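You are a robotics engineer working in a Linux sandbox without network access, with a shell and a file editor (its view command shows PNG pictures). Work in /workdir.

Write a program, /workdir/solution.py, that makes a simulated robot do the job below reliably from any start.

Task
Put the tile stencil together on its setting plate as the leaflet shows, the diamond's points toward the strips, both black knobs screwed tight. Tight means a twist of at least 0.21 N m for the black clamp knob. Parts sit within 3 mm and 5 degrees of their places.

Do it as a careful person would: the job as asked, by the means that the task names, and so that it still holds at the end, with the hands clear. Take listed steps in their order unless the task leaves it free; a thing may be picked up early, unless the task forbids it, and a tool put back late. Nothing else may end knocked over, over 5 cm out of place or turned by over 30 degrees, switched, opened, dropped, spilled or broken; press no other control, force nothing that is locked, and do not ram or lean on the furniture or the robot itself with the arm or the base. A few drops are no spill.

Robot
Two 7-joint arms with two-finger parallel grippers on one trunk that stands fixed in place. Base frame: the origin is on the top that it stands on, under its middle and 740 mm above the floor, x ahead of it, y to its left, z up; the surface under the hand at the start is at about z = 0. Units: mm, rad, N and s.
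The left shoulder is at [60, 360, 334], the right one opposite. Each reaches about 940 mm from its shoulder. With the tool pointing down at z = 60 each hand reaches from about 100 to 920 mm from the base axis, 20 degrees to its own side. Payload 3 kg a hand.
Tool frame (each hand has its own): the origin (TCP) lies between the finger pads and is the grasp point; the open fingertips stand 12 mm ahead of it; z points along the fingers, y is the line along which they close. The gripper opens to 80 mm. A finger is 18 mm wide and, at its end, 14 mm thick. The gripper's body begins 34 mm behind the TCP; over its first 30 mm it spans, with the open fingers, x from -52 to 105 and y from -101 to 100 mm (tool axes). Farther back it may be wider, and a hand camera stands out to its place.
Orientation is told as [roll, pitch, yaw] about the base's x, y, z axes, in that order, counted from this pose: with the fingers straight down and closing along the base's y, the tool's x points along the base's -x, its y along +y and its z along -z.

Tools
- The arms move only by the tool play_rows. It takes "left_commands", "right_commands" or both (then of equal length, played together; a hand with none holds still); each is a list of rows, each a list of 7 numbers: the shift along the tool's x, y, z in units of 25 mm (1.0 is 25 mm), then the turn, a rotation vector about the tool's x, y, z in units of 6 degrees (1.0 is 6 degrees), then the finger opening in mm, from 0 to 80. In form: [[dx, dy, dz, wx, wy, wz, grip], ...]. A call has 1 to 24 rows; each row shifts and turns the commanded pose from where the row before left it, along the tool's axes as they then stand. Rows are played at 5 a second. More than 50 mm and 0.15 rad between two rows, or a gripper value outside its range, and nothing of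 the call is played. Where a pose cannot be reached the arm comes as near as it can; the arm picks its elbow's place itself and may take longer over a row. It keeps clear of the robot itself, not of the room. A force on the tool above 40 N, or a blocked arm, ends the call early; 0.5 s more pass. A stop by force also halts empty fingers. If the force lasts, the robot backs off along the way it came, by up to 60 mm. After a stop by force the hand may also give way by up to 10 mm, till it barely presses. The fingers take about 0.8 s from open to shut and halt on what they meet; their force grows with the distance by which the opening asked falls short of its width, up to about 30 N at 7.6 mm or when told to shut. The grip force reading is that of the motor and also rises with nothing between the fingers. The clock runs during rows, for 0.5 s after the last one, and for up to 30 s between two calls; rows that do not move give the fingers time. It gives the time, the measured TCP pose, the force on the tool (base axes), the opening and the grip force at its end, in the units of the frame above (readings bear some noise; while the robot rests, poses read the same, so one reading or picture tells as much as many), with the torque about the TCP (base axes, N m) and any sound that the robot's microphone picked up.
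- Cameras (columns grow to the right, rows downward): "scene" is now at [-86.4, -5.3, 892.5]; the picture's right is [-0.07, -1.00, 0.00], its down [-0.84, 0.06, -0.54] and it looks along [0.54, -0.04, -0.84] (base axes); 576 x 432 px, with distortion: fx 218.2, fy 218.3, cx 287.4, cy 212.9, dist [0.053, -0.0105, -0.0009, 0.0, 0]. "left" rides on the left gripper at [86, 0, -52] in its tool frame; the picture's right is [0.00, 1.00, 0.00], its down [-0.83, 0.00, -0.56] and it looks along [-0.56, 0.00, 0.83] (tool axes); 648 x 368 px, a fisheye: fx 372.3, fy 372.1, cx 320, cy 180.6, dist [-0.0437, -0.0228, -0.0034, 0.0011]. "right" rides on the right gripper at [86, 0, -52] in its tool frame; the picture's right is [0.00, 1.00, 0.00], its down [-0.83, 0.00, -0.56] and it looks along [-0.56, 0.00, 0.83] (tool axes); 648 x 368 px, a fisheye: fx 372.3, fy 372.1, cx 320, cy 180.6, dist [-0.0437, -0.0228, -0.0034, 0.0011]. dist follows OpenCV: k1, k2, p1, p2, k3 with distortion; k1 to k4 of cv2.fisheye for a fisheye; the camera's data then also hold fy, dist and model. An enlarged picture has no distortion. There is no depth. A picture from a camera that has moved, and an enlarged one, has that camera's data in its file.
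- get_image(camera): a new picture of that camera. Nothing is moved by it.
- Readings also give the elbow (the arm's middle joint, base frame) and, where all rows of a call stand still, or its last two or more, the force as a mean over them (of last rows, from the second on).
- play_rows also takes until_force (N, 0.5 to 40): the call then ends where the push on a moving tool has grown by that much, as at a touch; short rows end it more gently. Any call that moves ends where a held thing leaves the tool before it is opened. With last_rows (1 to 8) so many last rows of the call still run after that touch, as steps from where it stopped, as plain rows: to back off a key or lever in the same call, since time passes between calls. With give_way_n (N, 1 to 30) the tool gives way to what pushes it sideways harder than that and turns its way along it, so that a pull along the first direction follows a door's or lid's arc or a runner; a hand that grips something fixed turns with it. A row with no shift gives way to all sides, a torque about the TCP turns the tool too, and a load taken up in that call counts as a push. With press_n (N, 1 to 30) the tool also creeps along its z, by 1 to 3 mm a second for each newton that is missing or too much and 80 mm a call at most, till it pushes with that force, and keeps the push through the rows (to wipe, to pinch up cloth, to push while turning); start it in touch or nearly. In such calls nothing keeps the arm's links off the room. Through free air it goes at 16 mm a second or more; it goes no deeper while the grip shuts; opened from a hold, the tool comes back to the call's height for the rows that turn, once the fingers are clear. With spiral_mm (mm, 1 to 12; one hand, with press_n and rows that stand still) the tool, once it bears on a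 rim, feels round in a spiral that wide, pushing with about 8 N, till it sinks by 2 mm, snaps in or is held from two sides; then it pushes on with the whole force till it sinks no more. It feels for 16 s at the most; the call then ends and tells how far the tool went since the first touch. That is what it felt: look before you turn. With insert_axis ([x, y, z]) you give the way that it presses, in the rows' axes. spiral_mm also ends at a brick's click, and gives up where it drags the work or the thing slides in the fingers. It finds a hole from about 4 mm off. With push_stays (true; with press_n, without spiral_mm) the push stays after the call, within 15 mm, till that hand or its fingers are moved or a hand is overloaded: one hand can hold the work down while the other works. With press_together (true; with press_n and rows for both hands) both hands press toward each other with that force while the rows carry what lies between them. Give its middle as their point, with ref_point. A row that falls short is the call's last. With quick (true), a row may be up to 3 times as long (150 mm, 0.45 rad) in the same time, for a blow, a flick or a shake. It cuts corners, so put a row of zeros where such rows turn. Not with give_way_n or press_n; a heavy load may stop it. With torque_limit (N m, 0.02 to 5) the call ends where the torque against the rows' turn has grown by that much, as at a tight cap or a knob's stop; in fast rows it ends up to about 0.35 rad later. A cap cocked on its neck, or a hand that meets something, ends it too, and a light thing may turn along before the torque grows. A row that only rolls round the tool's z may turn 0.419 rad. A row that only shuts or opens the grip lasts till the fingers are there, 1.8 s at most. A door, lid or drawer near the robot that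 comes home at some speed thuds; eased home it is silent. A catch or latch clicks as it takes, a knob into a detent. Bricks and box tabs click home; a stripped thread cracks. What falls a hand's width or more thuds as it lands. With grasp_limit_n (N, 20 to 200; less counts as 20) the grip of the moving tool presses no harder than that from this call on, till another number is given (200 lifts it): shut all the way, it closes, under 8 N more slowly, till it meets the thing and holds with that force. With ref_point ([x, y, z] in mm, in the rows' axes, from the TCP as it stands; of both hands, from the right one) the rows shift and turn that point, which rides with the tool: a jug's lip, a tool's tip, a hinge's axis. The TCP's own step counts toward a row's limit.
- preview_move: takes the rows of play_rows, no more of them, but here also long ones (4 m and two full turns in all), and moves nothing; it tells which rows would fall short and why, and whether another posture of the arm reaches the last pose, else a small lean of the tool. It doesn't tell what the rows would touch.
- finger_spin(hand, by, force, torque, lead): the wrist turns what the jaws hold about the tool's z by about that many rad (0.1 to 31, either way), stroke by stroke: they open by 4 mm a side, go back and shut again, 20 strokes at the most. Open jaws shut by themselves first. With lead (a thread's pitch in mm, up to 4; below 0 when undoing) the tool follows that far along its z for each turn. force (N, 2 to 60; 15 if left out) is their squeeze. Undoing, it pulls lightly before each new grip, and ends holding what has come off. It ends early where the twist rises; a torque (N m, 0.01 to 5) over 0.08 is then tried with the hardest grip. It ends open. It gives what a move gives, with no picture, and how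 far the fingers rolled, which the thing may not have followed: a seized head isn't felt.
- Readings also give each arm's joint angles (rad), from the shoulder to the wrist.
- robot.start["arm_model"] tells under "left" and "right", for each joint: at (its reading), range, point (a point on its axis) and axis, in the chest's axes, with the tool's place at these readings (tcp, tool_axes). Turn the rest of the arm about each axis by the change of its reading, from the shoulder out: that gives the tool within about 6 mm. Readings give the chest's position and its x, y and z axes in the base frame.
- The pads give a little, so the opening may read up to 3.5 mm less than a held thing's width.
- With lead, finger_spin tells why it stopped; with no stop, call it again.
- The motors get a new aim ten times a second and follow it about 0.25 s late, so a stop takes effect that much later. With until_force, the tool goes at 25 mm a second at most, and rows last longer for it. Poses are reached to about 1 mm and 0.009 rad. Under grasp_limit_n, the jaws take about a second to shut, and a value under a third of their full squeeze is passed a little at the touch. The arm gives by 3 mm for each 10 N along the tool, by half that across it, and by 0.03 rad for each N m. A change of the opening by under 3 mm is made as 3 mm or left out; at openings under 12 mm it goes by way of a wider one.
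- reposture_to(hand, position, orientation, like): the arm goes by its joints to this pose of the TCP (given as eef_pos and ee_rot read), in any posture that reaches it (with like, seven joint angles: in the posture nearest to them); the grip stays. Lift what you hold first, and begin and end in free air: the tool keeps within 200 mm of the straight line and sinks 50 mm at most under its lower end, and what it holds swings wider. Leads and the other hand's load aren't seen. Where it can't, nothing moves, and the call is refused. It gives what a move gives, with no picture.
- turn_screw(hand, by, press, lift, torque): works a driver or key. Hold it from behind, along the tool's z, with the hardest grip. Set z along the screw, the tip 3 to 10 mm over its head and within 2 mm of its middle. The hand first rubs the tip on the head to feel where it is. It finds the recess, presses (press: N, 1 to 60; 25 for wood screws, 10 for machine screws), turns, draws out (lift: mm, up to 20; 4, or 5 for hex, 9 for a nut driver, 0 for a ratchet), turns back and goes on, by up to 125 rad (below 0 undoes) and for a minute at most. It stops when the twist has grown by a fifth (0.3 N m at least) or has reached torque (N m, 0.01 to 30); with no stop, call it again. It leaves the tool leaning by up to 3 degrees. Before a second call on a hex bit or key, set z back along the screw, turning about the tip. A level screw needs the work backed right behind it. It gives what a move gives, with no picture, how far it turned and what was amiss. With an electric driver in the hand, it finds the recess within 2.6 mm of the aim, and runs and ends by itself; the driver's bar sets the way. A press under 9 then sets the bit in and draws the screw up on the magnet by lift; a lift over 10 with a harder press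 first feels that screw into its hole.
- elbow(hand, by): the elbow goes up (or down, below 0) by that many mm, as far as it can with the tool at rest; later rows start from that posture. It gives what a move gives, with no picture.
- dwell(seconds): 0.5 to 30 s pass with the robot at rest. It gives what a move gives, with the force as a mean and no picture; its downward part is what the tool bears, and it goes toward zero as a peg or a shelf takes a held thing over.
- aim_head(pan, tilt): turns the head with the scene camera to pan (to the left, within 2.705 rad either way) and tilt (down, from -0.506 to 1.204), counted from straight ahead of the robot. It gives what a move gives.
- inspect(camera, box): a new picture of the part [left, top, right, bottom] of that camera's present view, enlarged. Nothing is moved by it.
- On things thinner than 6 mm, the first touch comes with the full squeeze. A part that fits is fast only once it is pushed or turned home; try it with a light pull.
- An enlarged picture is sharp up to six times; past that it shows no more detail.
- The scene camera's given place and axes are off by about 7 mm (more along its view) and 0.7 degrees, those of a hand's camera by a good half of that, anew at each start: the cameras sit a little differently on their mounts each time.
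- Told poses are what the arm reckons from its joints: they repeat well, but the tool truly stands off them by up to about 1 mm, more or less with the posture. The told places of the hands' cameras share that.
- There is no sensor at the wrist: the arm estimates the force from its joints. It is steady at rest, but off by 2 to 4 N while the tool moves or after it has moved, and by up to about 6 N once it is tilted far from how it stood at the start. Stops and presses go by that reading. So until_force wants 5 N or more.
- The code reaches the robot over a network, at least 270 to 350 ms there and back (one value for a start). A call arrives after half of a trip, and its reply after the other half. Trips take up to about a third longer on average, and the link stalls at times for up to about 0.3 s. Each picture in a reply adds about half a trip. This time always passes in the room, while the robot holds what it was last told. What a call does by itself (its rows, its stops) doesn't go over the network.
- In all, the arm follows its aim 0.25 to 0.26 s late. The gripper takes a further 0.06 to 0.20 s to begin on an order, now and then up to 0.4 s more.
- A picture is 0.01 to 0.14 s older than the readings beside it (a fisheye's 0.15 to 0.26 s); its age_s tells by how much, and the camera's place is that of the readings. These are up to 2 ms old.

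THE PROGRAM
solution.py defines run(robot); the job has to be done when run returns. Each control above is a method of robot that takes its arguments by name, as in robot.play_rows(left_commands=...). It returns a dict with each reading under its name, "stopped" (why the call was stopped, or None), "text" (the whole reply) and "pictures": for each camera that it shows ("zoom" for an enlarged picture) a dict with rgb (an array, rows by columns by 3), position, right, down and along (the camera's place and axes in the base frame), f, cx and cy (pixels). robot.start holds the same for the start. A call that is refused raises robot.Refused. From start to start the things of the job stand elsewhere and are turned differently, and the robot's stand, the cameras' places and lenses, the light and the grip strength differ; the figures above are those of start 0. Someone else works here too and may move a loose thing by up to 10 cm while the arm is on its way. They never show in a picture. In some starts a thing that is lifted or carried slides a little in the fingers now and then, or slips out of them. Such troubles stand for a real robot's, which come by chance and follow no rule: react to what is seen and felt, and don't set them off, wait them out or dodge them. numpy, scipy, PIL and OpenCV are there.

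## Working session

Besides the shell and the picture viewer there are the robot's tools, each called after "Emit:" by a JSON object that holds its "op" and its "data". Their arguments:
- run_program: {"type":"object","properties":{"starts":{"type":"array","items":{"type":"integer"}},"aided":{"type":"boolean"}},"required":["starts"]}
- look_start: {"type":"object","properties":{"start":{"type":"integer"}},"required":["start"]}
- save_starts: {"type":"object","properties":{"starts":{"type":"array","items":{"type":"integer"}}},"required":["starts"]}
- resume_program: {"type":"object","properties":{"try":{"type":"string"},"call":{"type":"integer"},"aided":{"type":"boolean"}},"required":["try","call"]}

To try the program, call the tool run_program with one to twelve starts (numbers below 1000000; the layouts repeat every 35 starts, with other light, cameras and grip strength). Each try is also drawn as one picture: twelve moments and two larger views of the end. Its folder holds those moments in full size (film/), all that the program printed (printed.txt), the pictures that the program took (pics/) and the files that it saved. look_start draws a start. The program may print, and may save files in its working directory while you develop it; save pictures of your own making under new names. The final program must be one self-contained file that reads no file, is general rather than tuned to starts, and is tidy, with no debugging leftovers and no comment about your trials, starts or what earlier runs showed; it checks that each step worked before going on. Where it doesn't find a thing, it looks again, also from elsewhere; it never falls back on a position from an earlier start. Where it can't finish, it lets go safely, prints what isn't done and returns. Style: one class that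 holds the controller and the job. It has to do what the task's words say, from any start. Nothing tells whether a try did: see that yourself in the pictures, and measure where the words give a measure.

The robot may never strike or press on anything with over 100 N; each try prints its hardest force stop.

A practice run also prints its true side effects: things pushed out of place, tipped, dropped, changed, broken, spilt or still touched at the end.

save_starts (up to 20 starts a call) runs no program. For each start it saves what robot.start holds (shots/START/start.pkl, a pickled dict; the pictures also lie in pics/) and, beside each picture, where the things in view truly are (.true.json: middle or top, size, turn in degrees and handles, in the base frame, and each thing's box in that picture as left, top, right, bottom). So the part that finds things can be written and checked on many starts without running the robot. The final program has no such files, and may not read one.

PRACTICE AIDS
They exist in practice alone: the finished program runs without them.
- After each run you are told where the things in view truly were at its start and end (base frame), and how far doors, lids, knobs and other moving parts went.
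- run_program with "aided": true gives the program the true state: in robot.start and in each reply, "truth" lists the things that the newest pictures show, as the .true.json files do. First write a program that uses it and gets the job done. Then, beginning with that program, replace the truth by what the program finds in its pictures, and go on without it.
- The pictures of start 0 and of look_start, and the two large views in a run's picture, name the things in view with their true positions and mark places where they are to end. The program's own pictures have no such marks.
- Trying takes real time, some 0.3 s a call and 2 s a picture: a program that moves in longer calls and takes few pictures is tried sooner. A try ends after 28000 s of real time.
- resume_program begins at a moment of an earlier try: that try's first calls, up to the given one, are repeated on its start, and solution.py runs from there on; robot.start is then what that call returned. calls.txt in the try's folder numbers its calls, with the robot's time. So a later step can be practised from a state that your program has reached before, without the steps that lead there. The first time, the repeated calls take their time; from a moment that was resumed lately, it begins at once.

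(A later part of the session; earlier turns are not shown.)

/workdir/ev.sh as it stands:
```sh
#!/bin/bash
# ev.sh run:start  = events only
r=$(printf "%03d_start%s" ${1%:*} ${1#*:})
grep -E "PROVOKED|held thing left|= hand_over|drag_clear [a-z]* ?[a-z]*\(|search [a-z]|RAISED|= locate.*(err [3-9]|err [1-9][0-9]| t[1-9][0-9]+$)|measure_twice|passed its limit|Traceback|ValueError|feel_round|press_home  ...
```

Emit:
{"op": "run_program", "data": {"starts": [128,149,150,151,152,153,154,155,156,157,158,159]}}

```text
start 128: the program ran to its end; ended at 1220 s after 485 calls; force stops 0; side effects: none; picture: runs/036_start128/film.png
truly, at the start (base frame, mm): setting plate middle [337.0, 161.0, 19.0], turned 71.0 degrees; stencil frame middle [464.0, -185.0, 31.0], turned -93.0 degrees; brass strip middle [248.0, 415.0, 23.0], turned -90.0 degrees; copper strip middle [303.0, 415.0, 23.0], turned -90.0 degrees; brass strip middle [413.0, 415.0, 23.0], turned -90.0 degrees; copper strip middle [358.0, 415.0, 23.0], turned -90.0 degrees; brass ring middle [303.0, -20.0, 23.0], turned -90.0 degrees; brass ring middle [303.0, -92.0, 23.0], turned -90.0 degrees; brass ring middle [158.0, -40.0, 11.0], turned 33.0 degrees; brass ring middle [169.0, -113.0, 17.0], turned -17.0 degrees; copper diamond middle [303.0, -165.0, 23.0], turned -62.0 degrees; stencil handle middle [476.0, 480.0, 37.0], turned -111.0 degrees; black clamp knob middle [245.0, -281.0, 13.0], turned 97.0 degrees; black clamp knob middle [221.0, -217.0, 22.0], turned 80.0 degrees; stencil leaflet middle [647.0, 166.0, 133.0], turned -90.0 degrees; stencil ware board middle [353.0, 150.0, 10.0], turned -90.0 degrees
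truly, at the end (base frame, mm): setting plate middle [337.0, 161.0, 19.0], turned 71.0 degrees; stencil frame middle [337.0, 161.0, 37.0], turned -110.0 degrees; brass strip middle [359.0, 153.0, 29.0], turned 70.0 degrees; copper strip middle [328.0, 138.0, 29.0], turned 160.0 degrees; brass strip middle [314.0, 169.0, 29.0], turned 70.0 degrees; copper strip middle [345.0, 184.0, 29.0], turned 160.0 degrees; brass ring middle [275.0, 132.0, 29.0], turned -60.0 degrees; brass ring middle [398.0, 190.0, 29.0], turned -55.0 degrees; brass ring middle [366.0, 100.0, 29.0], turned -154.0 degrees; brass ring middle [307.0, 223.0, 29.0], turned -6.0 degrees; copper diamond middle [337.0, 161.0, 29.0], turned -154.0 degrees; stencil handle middle [337.0, 160.0, 65.0], turned 70.0 degrees; black clamp knob middle [307.0, 78.0, 53.0], turned 19.0 degrees; black clamp knob middle [367.0, 244.0, 53.0], turned -137.0 degrees
Setback: the left arm did not get through: stopped in row 7 (left hand): the held thing left the tool; the commanded pose is now the measured one

start 149: the program ran to its end; ended at 1913 s after 610 calls; force stops 0; side effects: none; picture: runs/036_start149/film.png
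truly, at the start (base frame, mm): setting plate middle [406.0, 183.0, 19.0], turned 97.0 degrees; stencil frame middle [464.0, -194.0, 31.0], turned 98.0 degrees; brass strip middle [248.0, 415.0, 23.0], turned -90.0 degrees; copper strip middle [303.0, 415.0, 23.0], turned -90.0 degrees; brass strip middle [413.0, 415.0, 23.0], turned -90.0 degrees; copper strip middle [358.0, 415.0, 23.0], turned -90.0 degrees; brass ring middle [282.0, 22.0, 23.0], turned -72.0 degrees; brass ring middle [150.0, -112.0, 11.0], turned 108.0 degrees; brass ring middle [138.0, 16.0, 11.0], turned 89.0 degrees; brass ring middle [283.0, -86.0, 23.0], turned -26.0 degrees; copper diamond middle [309.0, -231.0, 23.0], turned 27.0 degrees; stencil handle middle [531.0, 465.0, 35.0], turned -56.0 degrees; black clamp knob middle [160.0, -174.0, 10.0], turned -56.0 degrees; black clamp knob middle [162.0, -273.0, 10.0], turned 28.0 degrees; stencil leaflet middle [640.0, 145.0, 133.0], turned -90.0 degrees; stencil ware board middle [353.0, 150.0, 10.0], turned -90.0 degrees
truly, at the end (base frame, mm): setting plate middle [406.0, 183.0, 19.0], turned 97.0 degrees; stencil frame middle [406.0, 183.0, 37.0], turned 96.0 degrees; brass strip middle [382.0, 180.0, 29.0], turned 97.0 degrees; copper strip middle [403.0, 207.0, 29.0], turned -173.0 degrees; brass strip middle [429.0, 186.0, 29.0], turned -83.0 degrees; copper strip middle [408.0, 159.0, 29.0], turned 7.0 degrees; brass ring middle [363.0, 130.0, 29.0], turned -75.0 degrees; brass ring middle [448.0, 237.0, 29.0], turned 140.0 degrees; brass ring middle [353.0, 226.0, 29.0], turned 125.0 degrees; brass ring middle [459.0, 141.0, 29.0], turned -15.0 degrees; stencil handle middle [405.0, 183.0, 65.0], turned -84.0 degrees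; black clamp knob middle [415.0, 96.0, 53.0], turned 90.0 degrees; black clamp knob middle [104.0, -261.0, 10.0], turned 29.0 degrees
Setback: the left arm did not get through: stopped in row 6 (left hand): the held thing left the tool; the commanded pose is now the measured one
Setback: found no way to take the knob
Setback: found no way to take the knob
Setback: found no way to take the knob
Setback: found no way to take the knob
Setback: found no way to take the knob
Setback: found no way to take the knob
Setback: found no way to take the knob
Setback: found no way to take the knob
Setback: found no way to take the knob
Setback: found no way to take the knob
Setback: found no way to take the knob
Setback: found no way to take the knob
Setback: found no way to take the knob
Setback: found no way to take the knob
Setback: found no way to take the knob
Setback: found no way to take the knob
Setback: found no way to take the knob
Setback: found no way to take the knob
Setback: found no way to take the knob
Not done: 1 x knob

start 150: the program ran to its end; ended at 1087 s after 428 calls; force stops 0; side effects: none; picture: runs/036_start150/film.png
truly, at the start (base frame, mm): setting plate middle [375.0, 128.0, 19.0], turned 105.0 degrees; stencil frame middle [428.0, -115.0, 31.0], turned -90.0 degrees; brass strip middle [248.0, 415.0, 23.0], turned -90.0 degrees; copper strip middle [303.0, 415.0, 23.0], turned -90.0 degrees; brass strip middle [413.0, 415.0, 23.0], turned -90.0 degrees; copper strip middle [358.0, 415.0, 23.0], turned -90.0 degrees; brass ring middle [217.0, -93.0, 23.0], turned -107.0 degrees; brass ring middle [303.0, -92.0, 23.0], turned -90.0 degrees; brass ring middle [210.0, 21.0, 23.0], turned 92.0 degrees; brass ring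 middle [146.0, -2.0, 11.0], turned 74.0 degrees; copper diamond middle [189.0, -221.0, 23.0], turned -39.0 degrees; stencil handle middle [485.0, 499.0, 37.0], turned -75.0 degrees; black clamp knob middle [254.0, -232.0, 22.0], turned -107.0 degrees; black clamp knob middle [200.0, -161.0, 22.0], turned -35.0 degrees; stencil leaflet middle [638.0, 81.0, 133.0], turned -90.0 degrees; stencil ware board middle [353.0, 150.0, 10.0], turned -90.0 degrees
truly, at the end (base frame, mm): setting plate middle [375.0, 129.0, 19.0], turned 105.0 degrees; stencil frame middle [374.0, 129.0, 37.0], turned -75.0 degrees; brass strip middle [398.0, 135.0, 29.0], turned 105.0 degrees; copper strip middle [381.0, 105.0, 29.0], turned -165.0 degrees; brass strip middle [351.0, 122.0, 29.0], turned -75.0 degrees; copper strip middle [368.0, 152.0, 29.0], turned 15.0 degrees; brass ring middle [409.0, 188.0, 29.0], turned -106.0 degrees; brass ring middle [315.0, 163.0, 29.0], turned -64.0 degrees; brass ring middle [340.0, 69.0, 29.0], turned 93.0 degrees; brass ring middle [434.0, 95.0, 29.0], turned -136.0 degrees; copper diamond middle [374.0, 129.0, 29.0], turned -120.0 degrees; stencil handle middle [374.0, 129.0, 65.0], turned 105.0 degrees; black clamp knob middle [351.0, 213.0, 53.0], turned -4.0 degrees; black clamp knob middle [397.0, 44.0, 53.0], turned -50.0 degrees

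start 151: the program ran to its end; ended at 1154 s after 483 calls; force stops 0; side effects: none; picture: runs/036_start151/film.png
truly, at the start (base frame, mm): setting plate middle [353.0, 150.0, 19.0], turned -90.0 degrees; stencil frame middle [467.0, -199.0, 31.0], turned -111.0 degrees; brass strip middle [248.0, 415.0, 23.0], turned -90.0 degrees; copper strip middle [303.0, 415.0, 23.0], turned -90.0 degrees; brass strip middle [413.0, 415.0, 23.0], turned -90.0 degrees; copper strip middle [358.0, 415.0, 23.0], turned -90.0 degrees; brass ring middle [303.0, -20.0, 23.0], turned -90.0 degrees; brass ring middle [305.0, -119.0, 23.0], turned 82.0 degrees; brass ring middle [166.0, 4.0, 17.0], turned 83.0 degrees; brass ring middle [230.0, -116.0, 23.0], turned -52.0 degrees; copper diamond middle [177.0, -205.0, 19.0], turned -154.0 degrees; stencil handle middle [478.0, 415.0, 37.0], turned -90.0 degrees; black clamp knob middle [266.0, -254.0, 22.0], turned -83.0 degrees; black clamp knob middle [156.0, -260.0, 10.0], turned 176.0 degrees; stencil leaflet middle [639.0, 164.0, 133.0], turned -92.0 degrees; stencil ware board middle [353.0, 150.0, 10.0], turned -90.0 degrees
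truly, at the end (base frame, mm): setting plate middle [353.0, 150.0, 19.0], turned -90.0 degrees; stencil frame middle [352.0, 150.0, 37.0], turned -90.0 degrees; brass strip middle [377.0, 150.0, 29.0], turned 90.0 degrees; copper strip middle [353.0, 126.0, 29.0], turned 180.0 degrees; brass strip middle [329.0, 150.0, 29.0], turned -90.0 degrees; copper strip middle [353.0, 174.0, 29.0], turned 0.0 degrees; brass ring middle [305.0, 199.0, 29.0], turned -147.0 degrees; brass ring middle [401.0, 198.0, 29.0], turned 91.0 degrees; brass ring middle [305.0, 103.0, 29.0], turned 53.0 degrees; brass ring middle [401.0, 102.0, 29.0], turned -73.0 degrees; copper diamond middle [353.0, 150.0, 29.0], turned -135.0 degrees; stencil handle middle [352.0, 151.0, 65.0], turned 90.0 degrees; black clamp knob middle [352.0, 238.0, 53.0], turned 63.0 degrees; black clamp knob middle [353.0, 62.0, 53.0], turned -78.0 degrees

start 152: the program ran to its end; ended at 1761 s after 629 calls; force stops 1, the hardest at 40 N; side effects: none; picture: runs/036_start152/film.png
truly, at the start (base frame, mm): setting plate middle [373.0, 121.0, 19.0], turned 141.0 degrees; stencil frame middle [368.0, -304.0, 31.0], turned 88.0 degrees; brass strip middle [248.0, 365.0, 23.0], turned -90.0 degrees; copper strip middle [303.0, 365.0, 23.0], turned -90.0 degrees; brass strip middle [413.0, 365.0, 23.0], turned -90.0 degrees; copper strip middle [358.0, 365.0, 23.0], turned -90.0 degrees; brass ring middle [151.0, -90.0, 11.0], turned -178.0 degrees; brass ring middle [303.0, -142.0, 23.0], turned -90.0 degrees; brass ring middle [254.0, -83.0, 23.0], turned -5.0 degrees; brass ring middle [231.0, -142.0, 23.0], turned -90.0 degrees; copper diamond middle [159.0, -194.0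, 11.0], turned -133.0 degrees; stencil handle middle [538.0, 422.0, 34.0], turned 119.0 degrees; black clamp knob middle [194.0, -249.0, 22.0], turned 169.0 degrees; black clamp knob middle [203.0, -304.0, 22.0], turned -162.0 degrees; stencil leaflet middle [635.0, 100.0, 133.0], turned -90.0 degrees; stencil ware board middle [353.0, 100.0, 10.0], turned -90.0 degrees
truly, at the end (base frame, mm): setting plate middle [399.0, 100.0, 19.0], turned 141.0 degrees; stencil frame middle [401.0, 99.0, 41.0], turned 51.0 degrees; brass strip middle [420.0, 84.0, 34.0], turned 51.0 degrees; copper strip middle [416.0, 118.0, 33.0], turned -39.0 degrees; brass strip middle [382.0, 114.0, 31.0], turned 51.0 degrees; copper strip middle [386.0, 80.0, 33.0], turned -39.0 degrees; brass ring middle [333.0, 91.0, 29.0], turned -156.0 degrees; brass ring middle [468.0, 106.0, 29.0], turned -90.0 degrees; brass ring middle [394.0, 167.0, 29.0], turned -115.0 degrees; brass ring middle [407.0, 31.0, 29.0], turned 102.0 degrees; copper diamond middle [402.0, 92.0, 33.0], turned 110.0 degrees; stencil handle middle [538.0, 422.0, 34.0], turned 119.0 degrees; black clamp knob middle [194.0, -249.0, 22.0], turned 169.0 degrees; black clamp knob middle [203.0, -304.0, 22.0], turned -162.0 degrees
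Setback: the fingers missed the ring
Setback: the left arm did not get through: stopped in row 6 (left hand): the held thing left the tool; the commanded pose is now the measured one
Setback: the diamond is not where it was
Setback: the fingers missed the diamond
Setback: the diamond is not where it was
Setback: the fingers missed the diamond
Setback: the diamond is not where it was
Setback: the diamond is not where it was
Setback: the diamond is not where it was
Setback: the fingers met something on the way to the diamond
Setback: the fingers met something on the way to the diamond
Not done: 1 x diamond
Not done: 1 x handle
Not done: 2 x knob

start 153: the program ran to its end; ended at 1148 s after 499 calls; force stops 0; side effects: none; picture: runs/036_start153/film.png
truly, at the start (base frame, mm): setting plate middle [399.0, 46.0, 19.0], turned -4.0 degrees; stencil frame middle [428.0, -215.0, 31.0], turned -90.0 degrees; brass strip middle [248.0, 315.0, 23.0], turned -90.0 degrees; copper strip middle [303.0, 315.0, 23.0], turned -90.0 degrees; brass strip middle [413.0, 315.0, 23.0], turned -90.0 degrees; copper strip middle [358.0, 315.0, 23.0], turned -90.0 degrees; brass ring middle [154.0, -156.0, 11.0], turned -142.0 degrees; brass ring middle [303.0, -192.0, 23.0], turned -90.0 degrees; brass ring middle [298.0, -121.0, 23.0], turned 48.0 degrees; brass ring middle [245.0, -217.0, 23.0], turned -92.0 degrees; copper diamond middle [307.0, -276.0, 23.0], turned -22.0 degrees; stencil handle middle [544.0, 347.0, 35.0], turned 10.0 degrees; black clamp knob middle [207.0, -308.0, 22.0], turned -104.0 degrees; black clamp knob middle [207.0, -381.0, 11.0], turned 138.0 degrees; stencil leaflet middle [635.0, 50.0, 133.0], turned -90.0 degrees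; stencil ware board middle [353.0, 50.0, 10.0], turned -90.0 degrees
truly, at the end (base frame, mm): setting plate middle [398.0, 46.0, 19.0], turned -4.0 degrees; stencil frame middle [398.0, 46.0, 37.0], turned -94.0 degrees; brass strip middle [422.0, 44.0, 29.0], turned -94.0 degrees; copper strip middle [400.0, 70.0, 29.0], turned -4.0 degrees; brass strip middle [374.0, 48.0, 29.0], turned -94.0 degrees; copper strip middle [397.0, 22.0, 29.0], turned 176.0 degrees; brass ring middle [443.0, -5.0, 29.0], turned -155.0 degrees; brass ring middle [346.0, 2.0, 29.0], turned -82.0 degrees; brass ring middle [354.0, 98.0, 29.0], turned -90.0 degrees; brass ring middle [449.0, 91.0, 29.0], turned -89.0 degrees; copper diamond middle [398.0, 47.0, 29.0], turned -49.0 degrees; stencil handle middle [398.0, 46.0, 65.0], turned 86.0 degrees; black clamp knob middle [405.0, 134.0, 53.0], turned 31.0 degrees; black clamp knob middle [392.0, -42.0, 53.0], turned -120.0 degrees
Setback: the right arm did not get through: stopped in row 7 (right hand): the held thing left the tool; the commanded pose is now the measured one
Setback: the ring is not where it was

start 154: the program ran to its end; ended at 1200 s after 475 calls; force stops 0; side effects: none; picture: runs/036_start154/film.png
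truly, at the start (base frame, mm): setting plate middle [353.0, 150.0, 19.0], turned -90.0 degrees; stencil frame middle [428.0, -115.0, 31.0], turned -90.0 degrees; brass strip middle [248.0, 415.0, 23.0], turned -90.0 degrees; copper strip middle [303.0, 415.0, 23.0], turned -90.0 degrees; brass strip middle [413.0, 415.0, 23.0], turned -90.0 degrees; copper strip middle [358.0, 415.0, 23.0], turned -90.0 degrees; brass ring middle [149.0, -36.0, 11.0], turned 96.0 degrees; brass ring middle [303.0, -92.0, 23.0], turned -90.0 degrees; brass ring middle [251.0, -21.0, 23.0], turned 167.0 degrees; brass ring middle [231.0, -92.0, 23.0], turned -90.0 degrees; copper diamond middle [143.0, -203.0, 11.0], turned 84.0 degrees; stencil handle middle [456.0, 393.0, 37.0], turned -91.0 degrees; black clamp knob middle [178.0, -139.0, 11.0], turned -90.0 degrees; black clamp knob middle [260.0, -268.0, 22.0], turned 127.0 degrees; stencil leaflet middle [633.0, 125.0, 133.0], turned -90.0 degrees; stencil ware board middle [353.0, 150.0, 10.0], turned -90.0 degrees
truly, at the end (base frame, mm): setting plate middle [353.0, 150.0, 19.0], turned -90.0 degrees; stencil frame middle [353.0, 151.0, 37.0], turned -90.0 degrees; brass strip middle [377.0, 151.0, 29.0], turned 90.0 degrees; copper strip middle [353.0, 127.0, 29.0], turned 180.0 degrees; brass strip middle [328.0, 151.0, 29.0], turned -90.0 degrees; copper strip middle [353.0, 175.0, 29.0], turned 180.0 degrees; brass ring middle [400.0, 102.0, 29.0], turned -62.0 degrees; brass ring middle [304.0, 199.0, 29.0], turned -71.0 degrees; brass ring middle [304.0, 102.0, 29.0], turned 171.0 degrees; brass ring middle [401.0, 199.0, 29.0], turned 135.0 degrees; copper diamond middle [352.0, 150.0, 29.0], turned 135.0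 degrees; stencil handle middle [352.0, 151.0, 65.0], turned -90.0 degrees; black clamp knob middle [352.0, 63.0, 53.0], turned 148.0 degrees; black clamp knob middle [353.0, 239.0, 53.0], turned 139.0 degrees
Setback: the left arm did not get through: stopped in row 7 (left hand): the held thing left the tool; the commanded pose is now the measured one
Setback: the left arm did not get through: stopped in row 7 (left hand): the held thing left the tool; the commanded pose is now the measured one
Setback: the ring is not where it was

start 155: the program ran to its end; ended at 1141 s after 467 calls; force stops 0; side effects: none; picture: runs/036_start155/film.png
truly, at the start (base frame, mm): setting plate middle [353.0, 150.0, 19.0], turned -90.0 degrees; stencil frame middle [428.0, -115.0, 31.0], turned -90.0 degrees; brass strip middle [248.0, 415.0, 23.0], turned -90.0 degrees; copper strip middle [303.0, 415.0, 23.0], turned -90.0 degrees; brass strip middle [413.0, 415.0, 23.0], turned -90.0 degrees; copper strip middle [358.0, 415.0, 23.0], turned -90.0 degrees; brass ring middle [244.0, -14.0, 23.0], turned 105.0 degrees; brass ring middle [165.0, 27.0, 11.0], turned 66.0 degrees; brass ring middle [162.0, -39.0, 11.0], turned 93.0 degrees; brass ring middle [173.0, -115.0, 18.0], turned -57.0 degrees; copper diamond middle [304.0, -262.0, 23.0], turned -169.0 degrees; stencil handle middle [538.0, 487.0, 35.0], turned -33.0 degrees; black clamp knob middle [192.0, -251.0, 22.0], turned -95.0 degrees; black clamp knob middle [157.0, -193.0, 10.0], turned -118.0 degrees; stencil leaflet middle [639.0, 160.0, 133.0], turned -90.0 degrees; stencil ware board middle [353.0, 150.0, 10.0], turned -90.0 degrees
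truly, at the end (base frame, mm): setting plate middle [353.0, 150.0, 19.0], turned -90.0 degrees; stencil frame middle [353.0, 150.0, 37.0], turned -91.0 degrees; brass strip middle [377.0, 150.0, 29.0], turned 90.0 degrees; copper strip middle [353.0, 174.0, 29.0], turned 180.0 degrees; brass strip middle [329.0, 151.0, 29.0], turned -90.0 degrees; copper strip middle [353.0, 126.0, 29.0], turned 0.0 degrees; brass ring middle [305.0, 199.0, 29.0], turned -79.0 degrees; brass ring middle [305.0, 102.0, 29.0], turned -12.0 degrees; brass ring middle [401.0, 102.0, 29.0], turned -89.0 degrees; brass ring middle [401.0, 199.0, 29.0], turned -83.0 degrees; copper diamond middle [353.0, 151.0, 29.0], turned -135.0 degrees; stencil handle middle [352.0, 151.0, 65.0], turned -90.0 degrees; black clamp knob middle [352.0, 62.0, 53.0], turned 7.0 degrees; black clamp knob middle [354.0, 238.0, 53.0], turned 15.0 degrees
Setback: the left arm did not get through: stopped in row 8 (left hand): the held thing left the tool; the commanded pose is now the measured one

start 156: the program ran to its end; ended at 1056 s after 439 calls; force stops 0; side effects: none; picture: runs/036_start156/film.png
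truly, at the start (base frame, mm): setting plate middle [404.0, 168.0, 19.0], turned -176.0 degrees; stencil frame middle [442.0, -96.0, 31.0], turned -86.0 degrees; brass strip middle [248.0, 415.0, 23.0], turned -90.0 degrees; copper strip middle [303.0, 415.0, 23.0], turned -90.0 degrees; brass strip middle [413.0, 415.0, 23.0], turned -90.0 degrees; copper strip middle [358.0, 415.0, 23.0], turned -90.0 degrees; brass ring middle [132.0, -1.0, 11.0], turned 175.0 degrees; brass ring middle [259.0, -101.0, 23.0], turned 103.0 degrees; brass ring middle [208.0, -7.0, 23.0], turned -117.0 degrees; brass ring middle [158.0, -83.0, 11.0], turned 13.0 degrees; copper diamond middle [292.0, -193.0, 23.0], turned -87.0 degrees; stencil handle middle [478.0, 415.0, 37.0], turned -90.0 degrees; black clamp knob middle [192.0, -257.0, 22.0], turned -60.0 degrees; black clamp knob middle [164.0, -197.0, 10.0], turned 179.0 degrees; stencil leaflet middle [635.0, 150.0, 133.0], turned -90.0 degrees; stencil ware board middle [353.0, 150.0, 10.0], turned -90.0 degrees
truly, at the end (base frame, mm): setting plate middle [404.0, 168.0, 19.0], turned -176.0 degrees; stencil frame middle [404.0, 168.0, 37.0], turned -86.0 degrees; brass strip middle [380.0, 166.0, 29.0], turned 94.0 degrees; copper strip middle [402.0, 192.0, 29.0], turned -176.0 degrees; brass strip middle [428.0, 170.0, 29.0], turned -86.0 degrees; copper strip middle [406.0, 144.0, 29.0], turned 4.0 degrees; brass ring middle [351.0, 213.0, 29.0], turned -17.0 degrees; brass ring middle [359.0, 116.0, 29.0], turned 107.0 degrees; brass ring middle [448.0, 220.0, 29.0], turned -123.0 degrees; brass ring middle [455.0, 124.0, 29.0], turned 26.0 degrees; copper diamond middle [403.0, 168.0, 29.0], turned -41.0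 degrees; stencil handle middle [404.0, 168.0, 65.0], turned -86.0 degrees; black clamp knob middle [411.0, 80.0, 53.0], turned 66.0 degrees; black clamp knob middle [397.0, 256.0, 53.0], turned -48.0 degrees

start 157: the program ran to its end; ended at 1488 s after 627 calls; force stops 0; side effects: none; picture: runs/036_start157/film.png
truly, at the start (base frame, mm): setting plate middle [354.0, 122.0, 19.0], turned 180.0 degrees; stencil frame middle [428.0, -215.0, 31.0], turned -90.0 degrees; brass strip middle [248.0, 315.0, 23.0], turned -90.0 degrees; copper strip middle [303.0, 315.0, 23.0], turned -90.0 degrees; brass strip middle [413.0, 315.0, 23.0], turned -90.0 degrees; copper strip middle [358.0, 315.0, 23.0], turned -90.0 degrees; brass ring middle [154.0, -146.0, 11.0], turned -75.0 degrees; brass ring middle [303.0, -192.0, 23.0], turned -90.0 degrees; brass ring middle [231.0, -120.0, 23.0], turned -90.0 degrees; brass ring middle [231.0, -192.0, 23.0], turned -90.0 degrees; copper diamond middle [174.0, -333.0, 17.0], turned 94.0 degrees; stencil handle middle [485.0, 340.0, 37.0], turned 103.0 degrees; black clamp knob middle [143.0, -254.0, 10.0], turned -169.0 degrees; black clamp knob middle [244.0, -248.0, 22.0], turned -165.0 degrees; stencil leaflet middle [635.0, 50.0, 133.0], turned -90.0 degrees; stencil ware board middle [353.0, 50.0, 10.0], turned -90.0 degrees
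truly, at the end (base frame, mm): setting plate middle [354.0, 122.0, 19.0], turned 179.0 degrees; stencil frame middle [354.0, 122.0, 37.0], turned -91.0 degrees; brass strip middle [330.0, 123.0, 29.0], turned -91.0 degrees; copper strip middle [354.0, 98.0, 29.0], turned -1.0 degrees; brass strip middle [378.0, 122.0, 29.0], turned -91.0 degrees; copper strip middle [354.0, 146.0, 29.0], turned 179.0 degrees; brass ring middle [402.0, 74.0, 29.0], turned 105.0 degrees; brass ring middle [306.0, 75.0, 29.0], turned -97.0 degrees; brass ring middle [403.0, 170.0, 29.0], turned -27.0 degrees; brass ring middle [306.0, 171.0, 29.0], turned -43.0 degrees; copper diamond middle [354.0, 122.0, 29.0], turned 135.0 degrees; stencil handle middle [355.0, 122.0, 65.0], turned -91.0 degrees; black clamp knob middle [355.0, 210.0, 53.0], turned 46.0 degrees; black clamp knob middle [353.0, 34.0, 53.0], turned -61.0 degrees
Setback: the right arm did not get through: stopped in row 7 (right hand): the held thing left the tool; the commanded pose is now the measured one
Setback: the left arm did not get through: stopped in row 5 (left hand): the held thing left the tool; the commanded pose is now the measured one
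Setback: the left arm did not get through: stopped in row 5 (left hand): the held thing left the tool; the commanded pose is now the measured one
Setback: found no way to take the diamond

start 158: the program ran to its end; ended at 1117 s after 463 calls; force stops 0; side effects: none; picture: runs/036_start158/film.png
truly, at the start (base frame, mm): setting plate middle [353.0, 81.0, 19.0], turned -27.0 degrees; stencil frame middle [446.0, -335.0, 31.0], turned 98.0 degrees; brass strip middle [248.0, 315.0, 23.0], turned -90.0 degrees; copper strip middle [303.0, 315.0, 23.0], turned -90.0 degrees; brass strip middle [413.0, 315.0, 23.0], turned -90.0 degrees; copper strip middle [358.0, 315.0, 23.0], turned -90.0 degrees; brass ring middle [254.0, -130.0, 23.0], turned -174.0 degrees; brass ring middle [142.0, -83.0, 11.0], turned 161.0 degrees; brass ring middle [165.0, -163.0, 11.0], turned -123.0 degrees; brass ring middle [303.0, -201.0, 23.0], turned -92.0 degrees; copper diamond middle [174.0, -274.0, 18.0], turned -43.0 degrees; stencil handle middle [546.0, 375.0, 34.0], turned -171.0 degrees; black clamp knob middle [306.0, -368.0, 22.0], turned 42.0 degrees; black clamp knob middle [226.0, -340.0, 22.0], turned -40.0 degrees; stencil leaflet middle [635.0, 50.0, 133.0], turned -90.0 degrees; stencil ware board middle [353.0, 50.0, 10.0], turned -90.0 degrees
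truly, at the end (base frame, mm): setting plate middle [353.0, 81.0, 19.0], turned -27.0 degrees; stencil frame middle [353.0, 81.0, 37.0], turned -117.0 degrees; brass strip middle [374.0, 70.0, 29.0], turned -117.0 degrees; copper strip middle [364.0, 103.0, 29.0], turned 153.0 degrees; brass strip middle [331.0, 92.0, 29.0], turned -117.0 degrees; copper strip middle [342.0, 60.0, 29.0], turned -27.0 degrees; brass ring middle [332.0, 146.0, 29.0], turned 43.0 degrees; brass ring middle [418.0, 103.0, 29.0], turned -176.0 degrees; brass ring middle [375.0, 17.0, 29.0], turned 48.0 degrees; brass ring middle [288.0, 60.0, 29.0], turned -129.0 degrees; copper diamond middle [354.0, 82.0, 29.0], turned -72.0 degrees; stencil handle middle [353.0, 81.0, 65.0], turned 63.0 degrees; black clamp knob middle [393.0, 159.0, 53.0], turned -137.0 degrees; black clamp knob middle [312.0, 3.0, 53.0], turned 108.0 degrees

start 159: the program ran to its end; ended at 1107 s after 488 calls; force stops 0; side effects: none; picture: runs/036_start159/film.png
truly, at the start (base frame, mm): setting plate middle [379.0, 158.0, 19.0], turned -15.0 degrees; stencil frame middle [444.0, -178.0, 31.0], turned -178.0 degrees; brass strip middle [248.0, 415.0, 23.0], turned -90.0 degrees; copper strip middle [303.0, 415.0, 23.0], turned -90.0 degrees; brass strip middle [413.0, 415.0, 23.0], turned -90.0 degrees; copper strip middle [358.0, 415.0, 23.0], turned -90.0 degrees; brass ring middle [303.0, -20.0, 23.0], turned -90.0 degrees; brass ring middle [303.0, -92.0, 23.0], turned -90.0 degrees; brass ring middle [202.0, 33.0, 23.0], turned -81.0 degrees; brass ring middle [166.0, -53.0, 17.0], turned 48.0 degrees; copper diamond middle [160.0, -129.0, 11.0], turned 121.0 degrees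; stencil handle middle [548.0, 460.0, 33.0], turned 51.0 degrees; black clamp knob middle [234.0, -238.0, 22.0], turned 78.0 degrees; black clamp knob middle [159.0, -255.0, 10.0], turned -153.0 degrees; stencil leaflet middle [638.0, 145.0, 133.0], turned -89.0 degrees; stencil ware board middle [353.0, 150.0, 10.0], turned -90.0 degrees
truly, at the end (base frame, mm): setting plate middle [379.0, 158.0, 19.0], turned -15.0 degrees; stencil frame middle [379.0, 158.0, 37.0], turned -105.0 degrees; brass strip middle [402.0, 152.0, 29.0], turned 75.0 degrees; copper strip middle [372.0, 135.0, 29.0], turned 165.0 degrees; brass strip middle [355.0, 164.0, 29.0], turned -105.0 degrees; copper strip middle [385.0, 181.0, 29.0], turned -15.0 degrees; brass ring middle [439.0, 193.0, 29.0], turned -90.0 degrees; brass ring middle [344.0, 217.0, 29.0], turned -170.0 degrees; brass ring middle [320.0, 124.0, 29.0], turned -82.0 degrees; brass ring middle [413.0, 99.0, 29.0], turned 17.0 degrees; copper diamond middle [379.0, 158.0, 29.0], turned 120.0 degrees; stencil handle middle [379.0, 158.0, 65.0], turned 75.0 degrees; black clamp knob middle [402.0, 243.0, 53.0], turned 65.0 degrees; black clamp knob middle [355.0, 73.0, 53.0], turned -42.0 degrees
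```

```bash
cd /workdir; wc -l src/*; W=170 ./ev.sh 36:149 | head -80
```

```text
  178 src/10_geom.py
   75 src/20_models.py
  150 src/30_vision.py
  220 src/40_find.py
  252 src/50_hand.py
  430 src/60_ctrl.py
  146 src/70_plan.py
  430 src/80_job.py
 1881 total
 541 # 312  row 6 (left hand): the held thing left the tool
 602 measure_twice score 0.55 (527,465,10 y-56 t9)
 859 drag_clear knob(103,-261,0 y-170 t0) [24..(-88,0,26 y-15 t0)]
 859 drag_clear ('found no way to take the knob')
 900 drag_clear knob(103,-261,-0 y133 t0) [24..(-88,0,26 y-15 t0)]
 900 drag_clear ('found no way to take the knob')
 973 drag_clear knob(104,-261,-0 y163 t0) [24..(-88,0,26 y-15 t0)]
 973 drag_clear ('found no way to take the knob')
1015 drag_clear knob(103,-261,-0 y-159 t0) [24..(-88,0,26 y-15 t0)]
1015 drag_clear ('found no way to take the knob')
1086 drag_clear knob(104,-261,0 y-139 t0) [24..(-88,0,26 y-15 t0)]
1086 drag_clear ('found no way to take the knob')
1128 drag_clear knob(104,-261,-0 y47 t0) [24..(-88,0,26 y-15 t0)]
1128 drag_clear ('found no way to take the knob')
1198 drag_clear knob(103,-261,-0 y-95 t0) [24..(-88,0,26 y-15 t0)]
1198 drag_clear ('found no way to take the knob')
1238 drag_clear knob(103,-261,-0 y-166 t0) [24..(-88,0,26 y-15 t0)]
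1238 drag_clear ('found no way to take the knob')
1309 drag_clear knob(104,-261,0 y-8 t0) [24..(-88,0,26 y-15 t0)]
1309 drag_clear ('found no way to take the knob')
1350 drag_clear knob(103,-261,-0 y-144 t0) [24..(-88,0,26 y-15 t0)]
1350 drag_clear ('found no way to take the knob')
1420 drag_clear knob(103,-261,0 y-170 t0) [24..(-88,0,26 y-15 t0)]
1420 drag_clear ('found no way to take the knob')
1461 drag_clear knob(103,-261,0 y-170 t0) [24..(-88,0,26 y-15 t0)]
1461 drag_clear ('found no way to take the knob')
1530 drag_clear knob(104,-261,0 y-37 t0) [24..(-88,0,26 y-15 t0)]
1530 drag_clear ('found no way to take the knob')
1571 drag_clear knob(103,-261,0 y138 t0) [24..(-88,0,26 y-15 t0)]
1571 drag_clear ('found no way to take the knob')
1641 drag_clear knob(104,-261,0 y13 t0) [24..(-88,0,26 y-15 t0)]
1641 drag_clear ('found no way to take the knob')
1682 drag_clear knob(103,-261,0 y-146 t0) [24..(-88,0,26 y-15 t0)]
1682 drag_clear ('found no way to take the knob')
1751 drag_clear knob(104,-261,-0 y167 t0) [24..(-88,0,26 y-15 t0)]
1751 drag_clear ('found no way to take the knob')
1793 drag_clear knob(104,-261,0 y-162 t0) [24..(-88,0,26 y-15 t0)]
1793 drag_clear ('found no way to take the knob')
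1865 drag_clear knob(103,-260,0 y-168 t1) [24..(-88,0,26 y-15 t0)]
1865 drag_clear ('found no way to take the knob')
```

```bash
cd /workdir; W=170 ./ev.sh 36:152 | head -120
```

```text
 515 take ('the fingers missed the ring')
 537 measure_twice score 0.71 (244,-218,12 y-81 t0)
 635 # 355  row 6 (left hand): the held thing left the tool
 651 measure_twice score 0.69 (381,127,33 y-53 t89)
 685 locate ('the diamond is not where it was')
 747 measure_twice score 0.69 (381,127,33 y-53 t89)
 783 take ('the fingers missed the diamond')
 818 locate ('the diamond is not where it was')
 878 measure_twice score 0.67 (382,127,33 y-53 t90)
 919 take ('the fingers missed the diamond')
 972 measure_twice score 0.71 (380,127,33 y-53 t89)
 972 drag_clear diamond(380,127,33 y-53 t89) [4..(0,0,0 y-45 t0)]
1024 locate ('the diamond is not where it was')
1024 search diamond
1061 measure_twice score 0.72 (375,126,33 y-38 t89)
1100 measure_twice score 0.72 (375,126,33 y-38 t89)
1100 drag_clear diamond(375,126,33 y-38 t89) [4..(0,0,0 y-45 t0)]
1168 measure_twice score 0.74 (383,120,32 y-38 t89)
1206 measure_twice score 0.69 (383,120,33 y-38 t90)
1206 drag_clear diamond(369,103,33 y-38 t89) [4..(0,0,0 y-45 t0)]
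1248 # 496  row 14 (left hand): the force on the tool passed its limit at 40 N (the readings are from after the | 
1262 locate ('the diamond is not where it was')
1266 search diamond
1300 measure_twice score 0.68 (369,103,33 y-38 t90)
1340 measure_twice score 0.69 (383,120,33 y-38 t90)
1340 drag_clear diamond(369,103,33 y-38 t89) [4..(0,0,0 y-45 t0)]
1396 locate ('the diamond is not where it was')
1400 search diamond
1434 measure_twice score 0.66 (370,103,33 y-38 t90)
1474 measure_twice score 0.71 (383,120,33 y-38 t89)
1474 drag_clear diamond(383,120,33 y-38 t89) [4..(0,0,0 y-45 t0)]
1548 measure_twice score 0.64 (396,109,33 y-39 t89)
1569 measure_twice score 0.52 (396,109,32 y-38 t89)
1589 take ('the fingers met something on the way to the diamond')
1615 measure_twice score 0.62 (395,109,33 y-38 t88)
1639 take ('the fingers met something on the way to the diamond')
1703 measure_twice score 0.68 (382,92,33 y-39 t90)
1703 drag_clear diamond(396,109,33 y-39 t89) [4..(0,0,0 y-45 t0)]
```

```bash
cd /workdir; cat src/70_plan.py
```

```text
    # ------------------------------------------------------------ planning

    def tool_cost(self, hand, tool, opening, things):
        """What it costs to bring the hand to a pose along its own axis; infinite where it cannot be done."""
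        arm, room = self.arms[hand], self.trunk_gap(tool)
        joints = posture(arm, tool) if room > 0 else None
        if joints is None or solve(arm, backed(tool, 70), joints) is None:
            return np.inf
        ground, gap = self.gaps(tool, opening, things, RUN_UP)
        if min(ground, gap) < 0.8:
            return np.inf
        margin = np.minimum(joints - arm.limits[:, 0], arm.limits[:, 1] - joints)
        strain = np.maximum(0, 1 - margin / (0.3, 0.3, 0.3, 0.2, 0.3, 0.2, 0.6)).sum() + 2 * max(0, 1 - joints[3])
        return 2 / ground + 4 / gap + 2 * strain + 2 * max(0, 1 - room / 25) + abs(joints[2])

    def cramp(self, hand, place):
        """What it costs to screw at a place so near the arm's base that the arm is folded up."""
        return 6 * ramp(norm(place[:2, 3] - self.arms[hand].points[0, :2]), 400, 320)

    def release_height(self, hand, part, tool, things):
        """The cost of bringing a held part down as far as the fingers can go, and its height over the seat then."""
        def is_free(height):
            return min(self.gaps(raised(tool, height), part.width + 2, things)) > 1.5

        low, high = 0.0, part.release
        if tilt_of(tool) < STEEP or not is_free(high):
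            return np.inf, 0.0
        if is_free(low):
            high = low
        while high - low > 0.5:
            low, high = (low, (low + high) / 2) if is_free((low + high) / 2) else ((low + high) / 2, high)
        return self.tool_cost(hand, raised(tool, high + 3), part.width + 2, things), high

    def best_seating(self, hand, thing, grasp, seat, memory):
        """The best way to bring a part, held so, to its seat: the cost, its pose there and the height of release."""
        things, best = self.resting(thing), (np.inf, None, 0)
        for local in seat if can_seat(thing.kind, grasp) else ():
            place = self.base_for(thing.kind).pose @ local
            key = hand, *np.rint((place @ grasp) * 20).flat
            if key not in memory:
                memory[key] = self.release_height(hand, PARTS[thing.kind], place @ grasp, things)
            cost, lift = memory[key]
            if thing.kind == 'frame':
                cost += 3 * abs(place[0, 0])
            if thing.kind == 'knob':
                cost += self.cramp(hand, place)
            if thing.kind in ('ring', 'knob'):
                cost += 0.2 * np.arccos(np.clip(-(place @ grasp)[0, 0], -1, 1))
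            if cost < best[0]:
                best = cost, local, lift
        return best

    def free_spots(self, thing):
        """The places on the board, in easy reach, with the most room for a part."""
        board = self.thing('board')
        taken = [apply(t.pose, t.model.edge) for t in self.resting(thing) if t.kind != 'leaflet']
        places = [board.pose @ flat(x, y, BOARD_TOP) for x in range(-90, 121, 30) for y in range(-360, 361, 30)]
        places = [place for place in places
                  if min(norm(place[:2, 3] - arm.points[0, :2]) for arm in self.arms.values()) > 290
                  and np.abs(apply(inv(self.thing('plate').pose), place[:3, 3])).max() > 105]
        spots = np.array(places)[:, :2, 3]
        room = cKDTree(np.concatenate(taken)[:, :2]).query(spots)[0] - thing.model.radius
        cost = 0.03 * norm(spots - thing.pose[:2, 3], axis=1) + 0.05 * np.abs(spots[:, 0] - board.pose[0, 3])
        return [places[i] for i in np.argsort(cost - np.minimum(room, 50))[:3]]

    def best_rest(self, hand, thing, grasp, memory):
        """The best way to put a part, held so, down within easy reach: the cost and the tool's pose."""
        things, opening, best = self.resting(thing), width_in(thing.kind, grasp) + 14, (np.inf, None)
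        if id(thing) not in memory:
            memory[id(thing)] = self.free_spots(thing)
        level_pads = turn(Z * np.arctan2(grasp[0, 1], grasp[1, 1]))
        if 'strip' in thing.kind:
            up = unit(-grasp[:3, 2] * (0, 1, 1))
            up = turn(X * 0.33 * (up[2] < -0.5)) @ up   # upside down, it is left leaning, so that it falls flat
            level_pads = np.array([X, np.cross(up, X), up])
        rests = [(cost, turn(Y * side * np.radians(tilt)) @ level_pads)
                 for tilt, cost in PARTS[thing.kind].rests.items() for side in ((1, -1) if tilt else (1,))]
        rests.append((20, thing.pose[:3, :3]))
        for (cost, stance), spot, yaw in itertools.product(rests, memory[id(thing)], np.arange(8) * np.pi / 4):
            if cost >= best[0]:
                break
            place = spot @ pose(rotation=turn(Z * yaw) @ stance)
            place = raised(place, BOARD_TOP - apply(place, thing.model.corners)[:, 2].min())
            tool = place @ grasp
            if tilt_of(tool) < STEEP:
                continue
            key = hand, 'rest', *np.rint(tool * 20).flat
            if key not in memory:
                drop = np.clip(2 - self.gaps(tool, opening, [])[0], 0, 10 if stance[2, 2] < -0.5 else 4)
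                memory[key] = drop + self.tool_cost(hand, raised(tool, drop), opening, things)
            cost += memory[key] + 3 * abs(place[0, 0] if 'strip' in thing.kind else place[0, 2] * (place[2, 2] < 0.7))
            if cost < best[0] and load_gap(thing.model, place, things) > 5:
                best = cost, tool
        return best

    def slides(self, thing, seat):
        """Level shifts that take a part, clear of the others, to where it can be picked up; lengthwise ones first."""
        things, start = [t for t in self.resting(thing) if t.kind != 'holder'], thing.pose
        room = min(2.0, load_gap(thing.model, start, things) - 1)
        for eighth, distance in itertools.product((0, 4, 2, 6, 1, 3, 5, 7), (45, 70)):
            shift = turn(Z * (yaw_of(start) + eighth * np.pi / 4)) @ X * distance
            places = [pose(shift * share) @ start for share in np.linspace(0, 1, 12)]
            level = np.ptp([self.over_ground(apply(place, thing.model.centre)) for place in places]) < 1
            if level and all(load_gap(thing.model, place, things) > room for place in places):
                thing.pose = places[-1]
                takable = any(self.plans([thing], seat))
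                thing.pose = start
                if takable:
                    yield pose(shift)

    def plans(self, things, seat):
        """Ways to fetch one of these parts toward a seat, the best first."""
        yield from self.ranked(things, seat, proper_grasps)
        yield from self.ranked(things, seat, makeshift_grasps)

    def ranked(self, things, seat, grasps):
        """Works out the cost of each grasp stage by stage, only as far as it may still be the best."""
        queue, memory = [], {}
        for thing in things:
            for grasp, cost in grasps(thing):
                tool = thing.pose @ grasp
                for hand, arm in self.arms.items() if tilt_of(tool) > STEEP else ():
                    distance, angle = apart(arm.at, tool)
                    effort = 3.0 if arm.parked else min(1.0, distance / 150 + angle) + 0.1 * angle
                    plan = Record(thing=thing, hand=hand, grasp=grasp, tool=tool, stage='take')
                    queue.append((cost + effort + np.pi - tilt_of(tool), len(queue), plan))
        heapq.heapify(queue)
        while queue:
            cost, order, plan = heapq.heappop(queue)
            if plan.stage == 'take':
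                opening = width_in(plan.thing.kind, plan.grasp) + STRADDLE
                extra = self.tool_cost(plan.hand, plan.tool, opening, self.resting())
                extra += 3 * sum(hand == plan.hand and alike(tool, plan.tool, 8, 0.2) for hand, tool in self.tried)
                plan.stage = 'seat' if grasps is proper_grasps else 'ready'
            elif plan.stage == 'seat':
                extra = self.best_seating(plan.hand, plan.thing, plan.grasp, seat, memory)[0]
                plan.stage, extra = ('ready', extra) if extra < np.inf else ('rest', 12)
            elif plan.stage == 'rest':
                extra = self.best_rest(plan.hand, plan.thing, plan.grasp, memory)[0]
                plan.stage = 'ready'
            else:
                extra = np.inf
                yield plan
            if extra < np.inf:
                heapq.heappush(queue, (cost + extra, order, plan))
```

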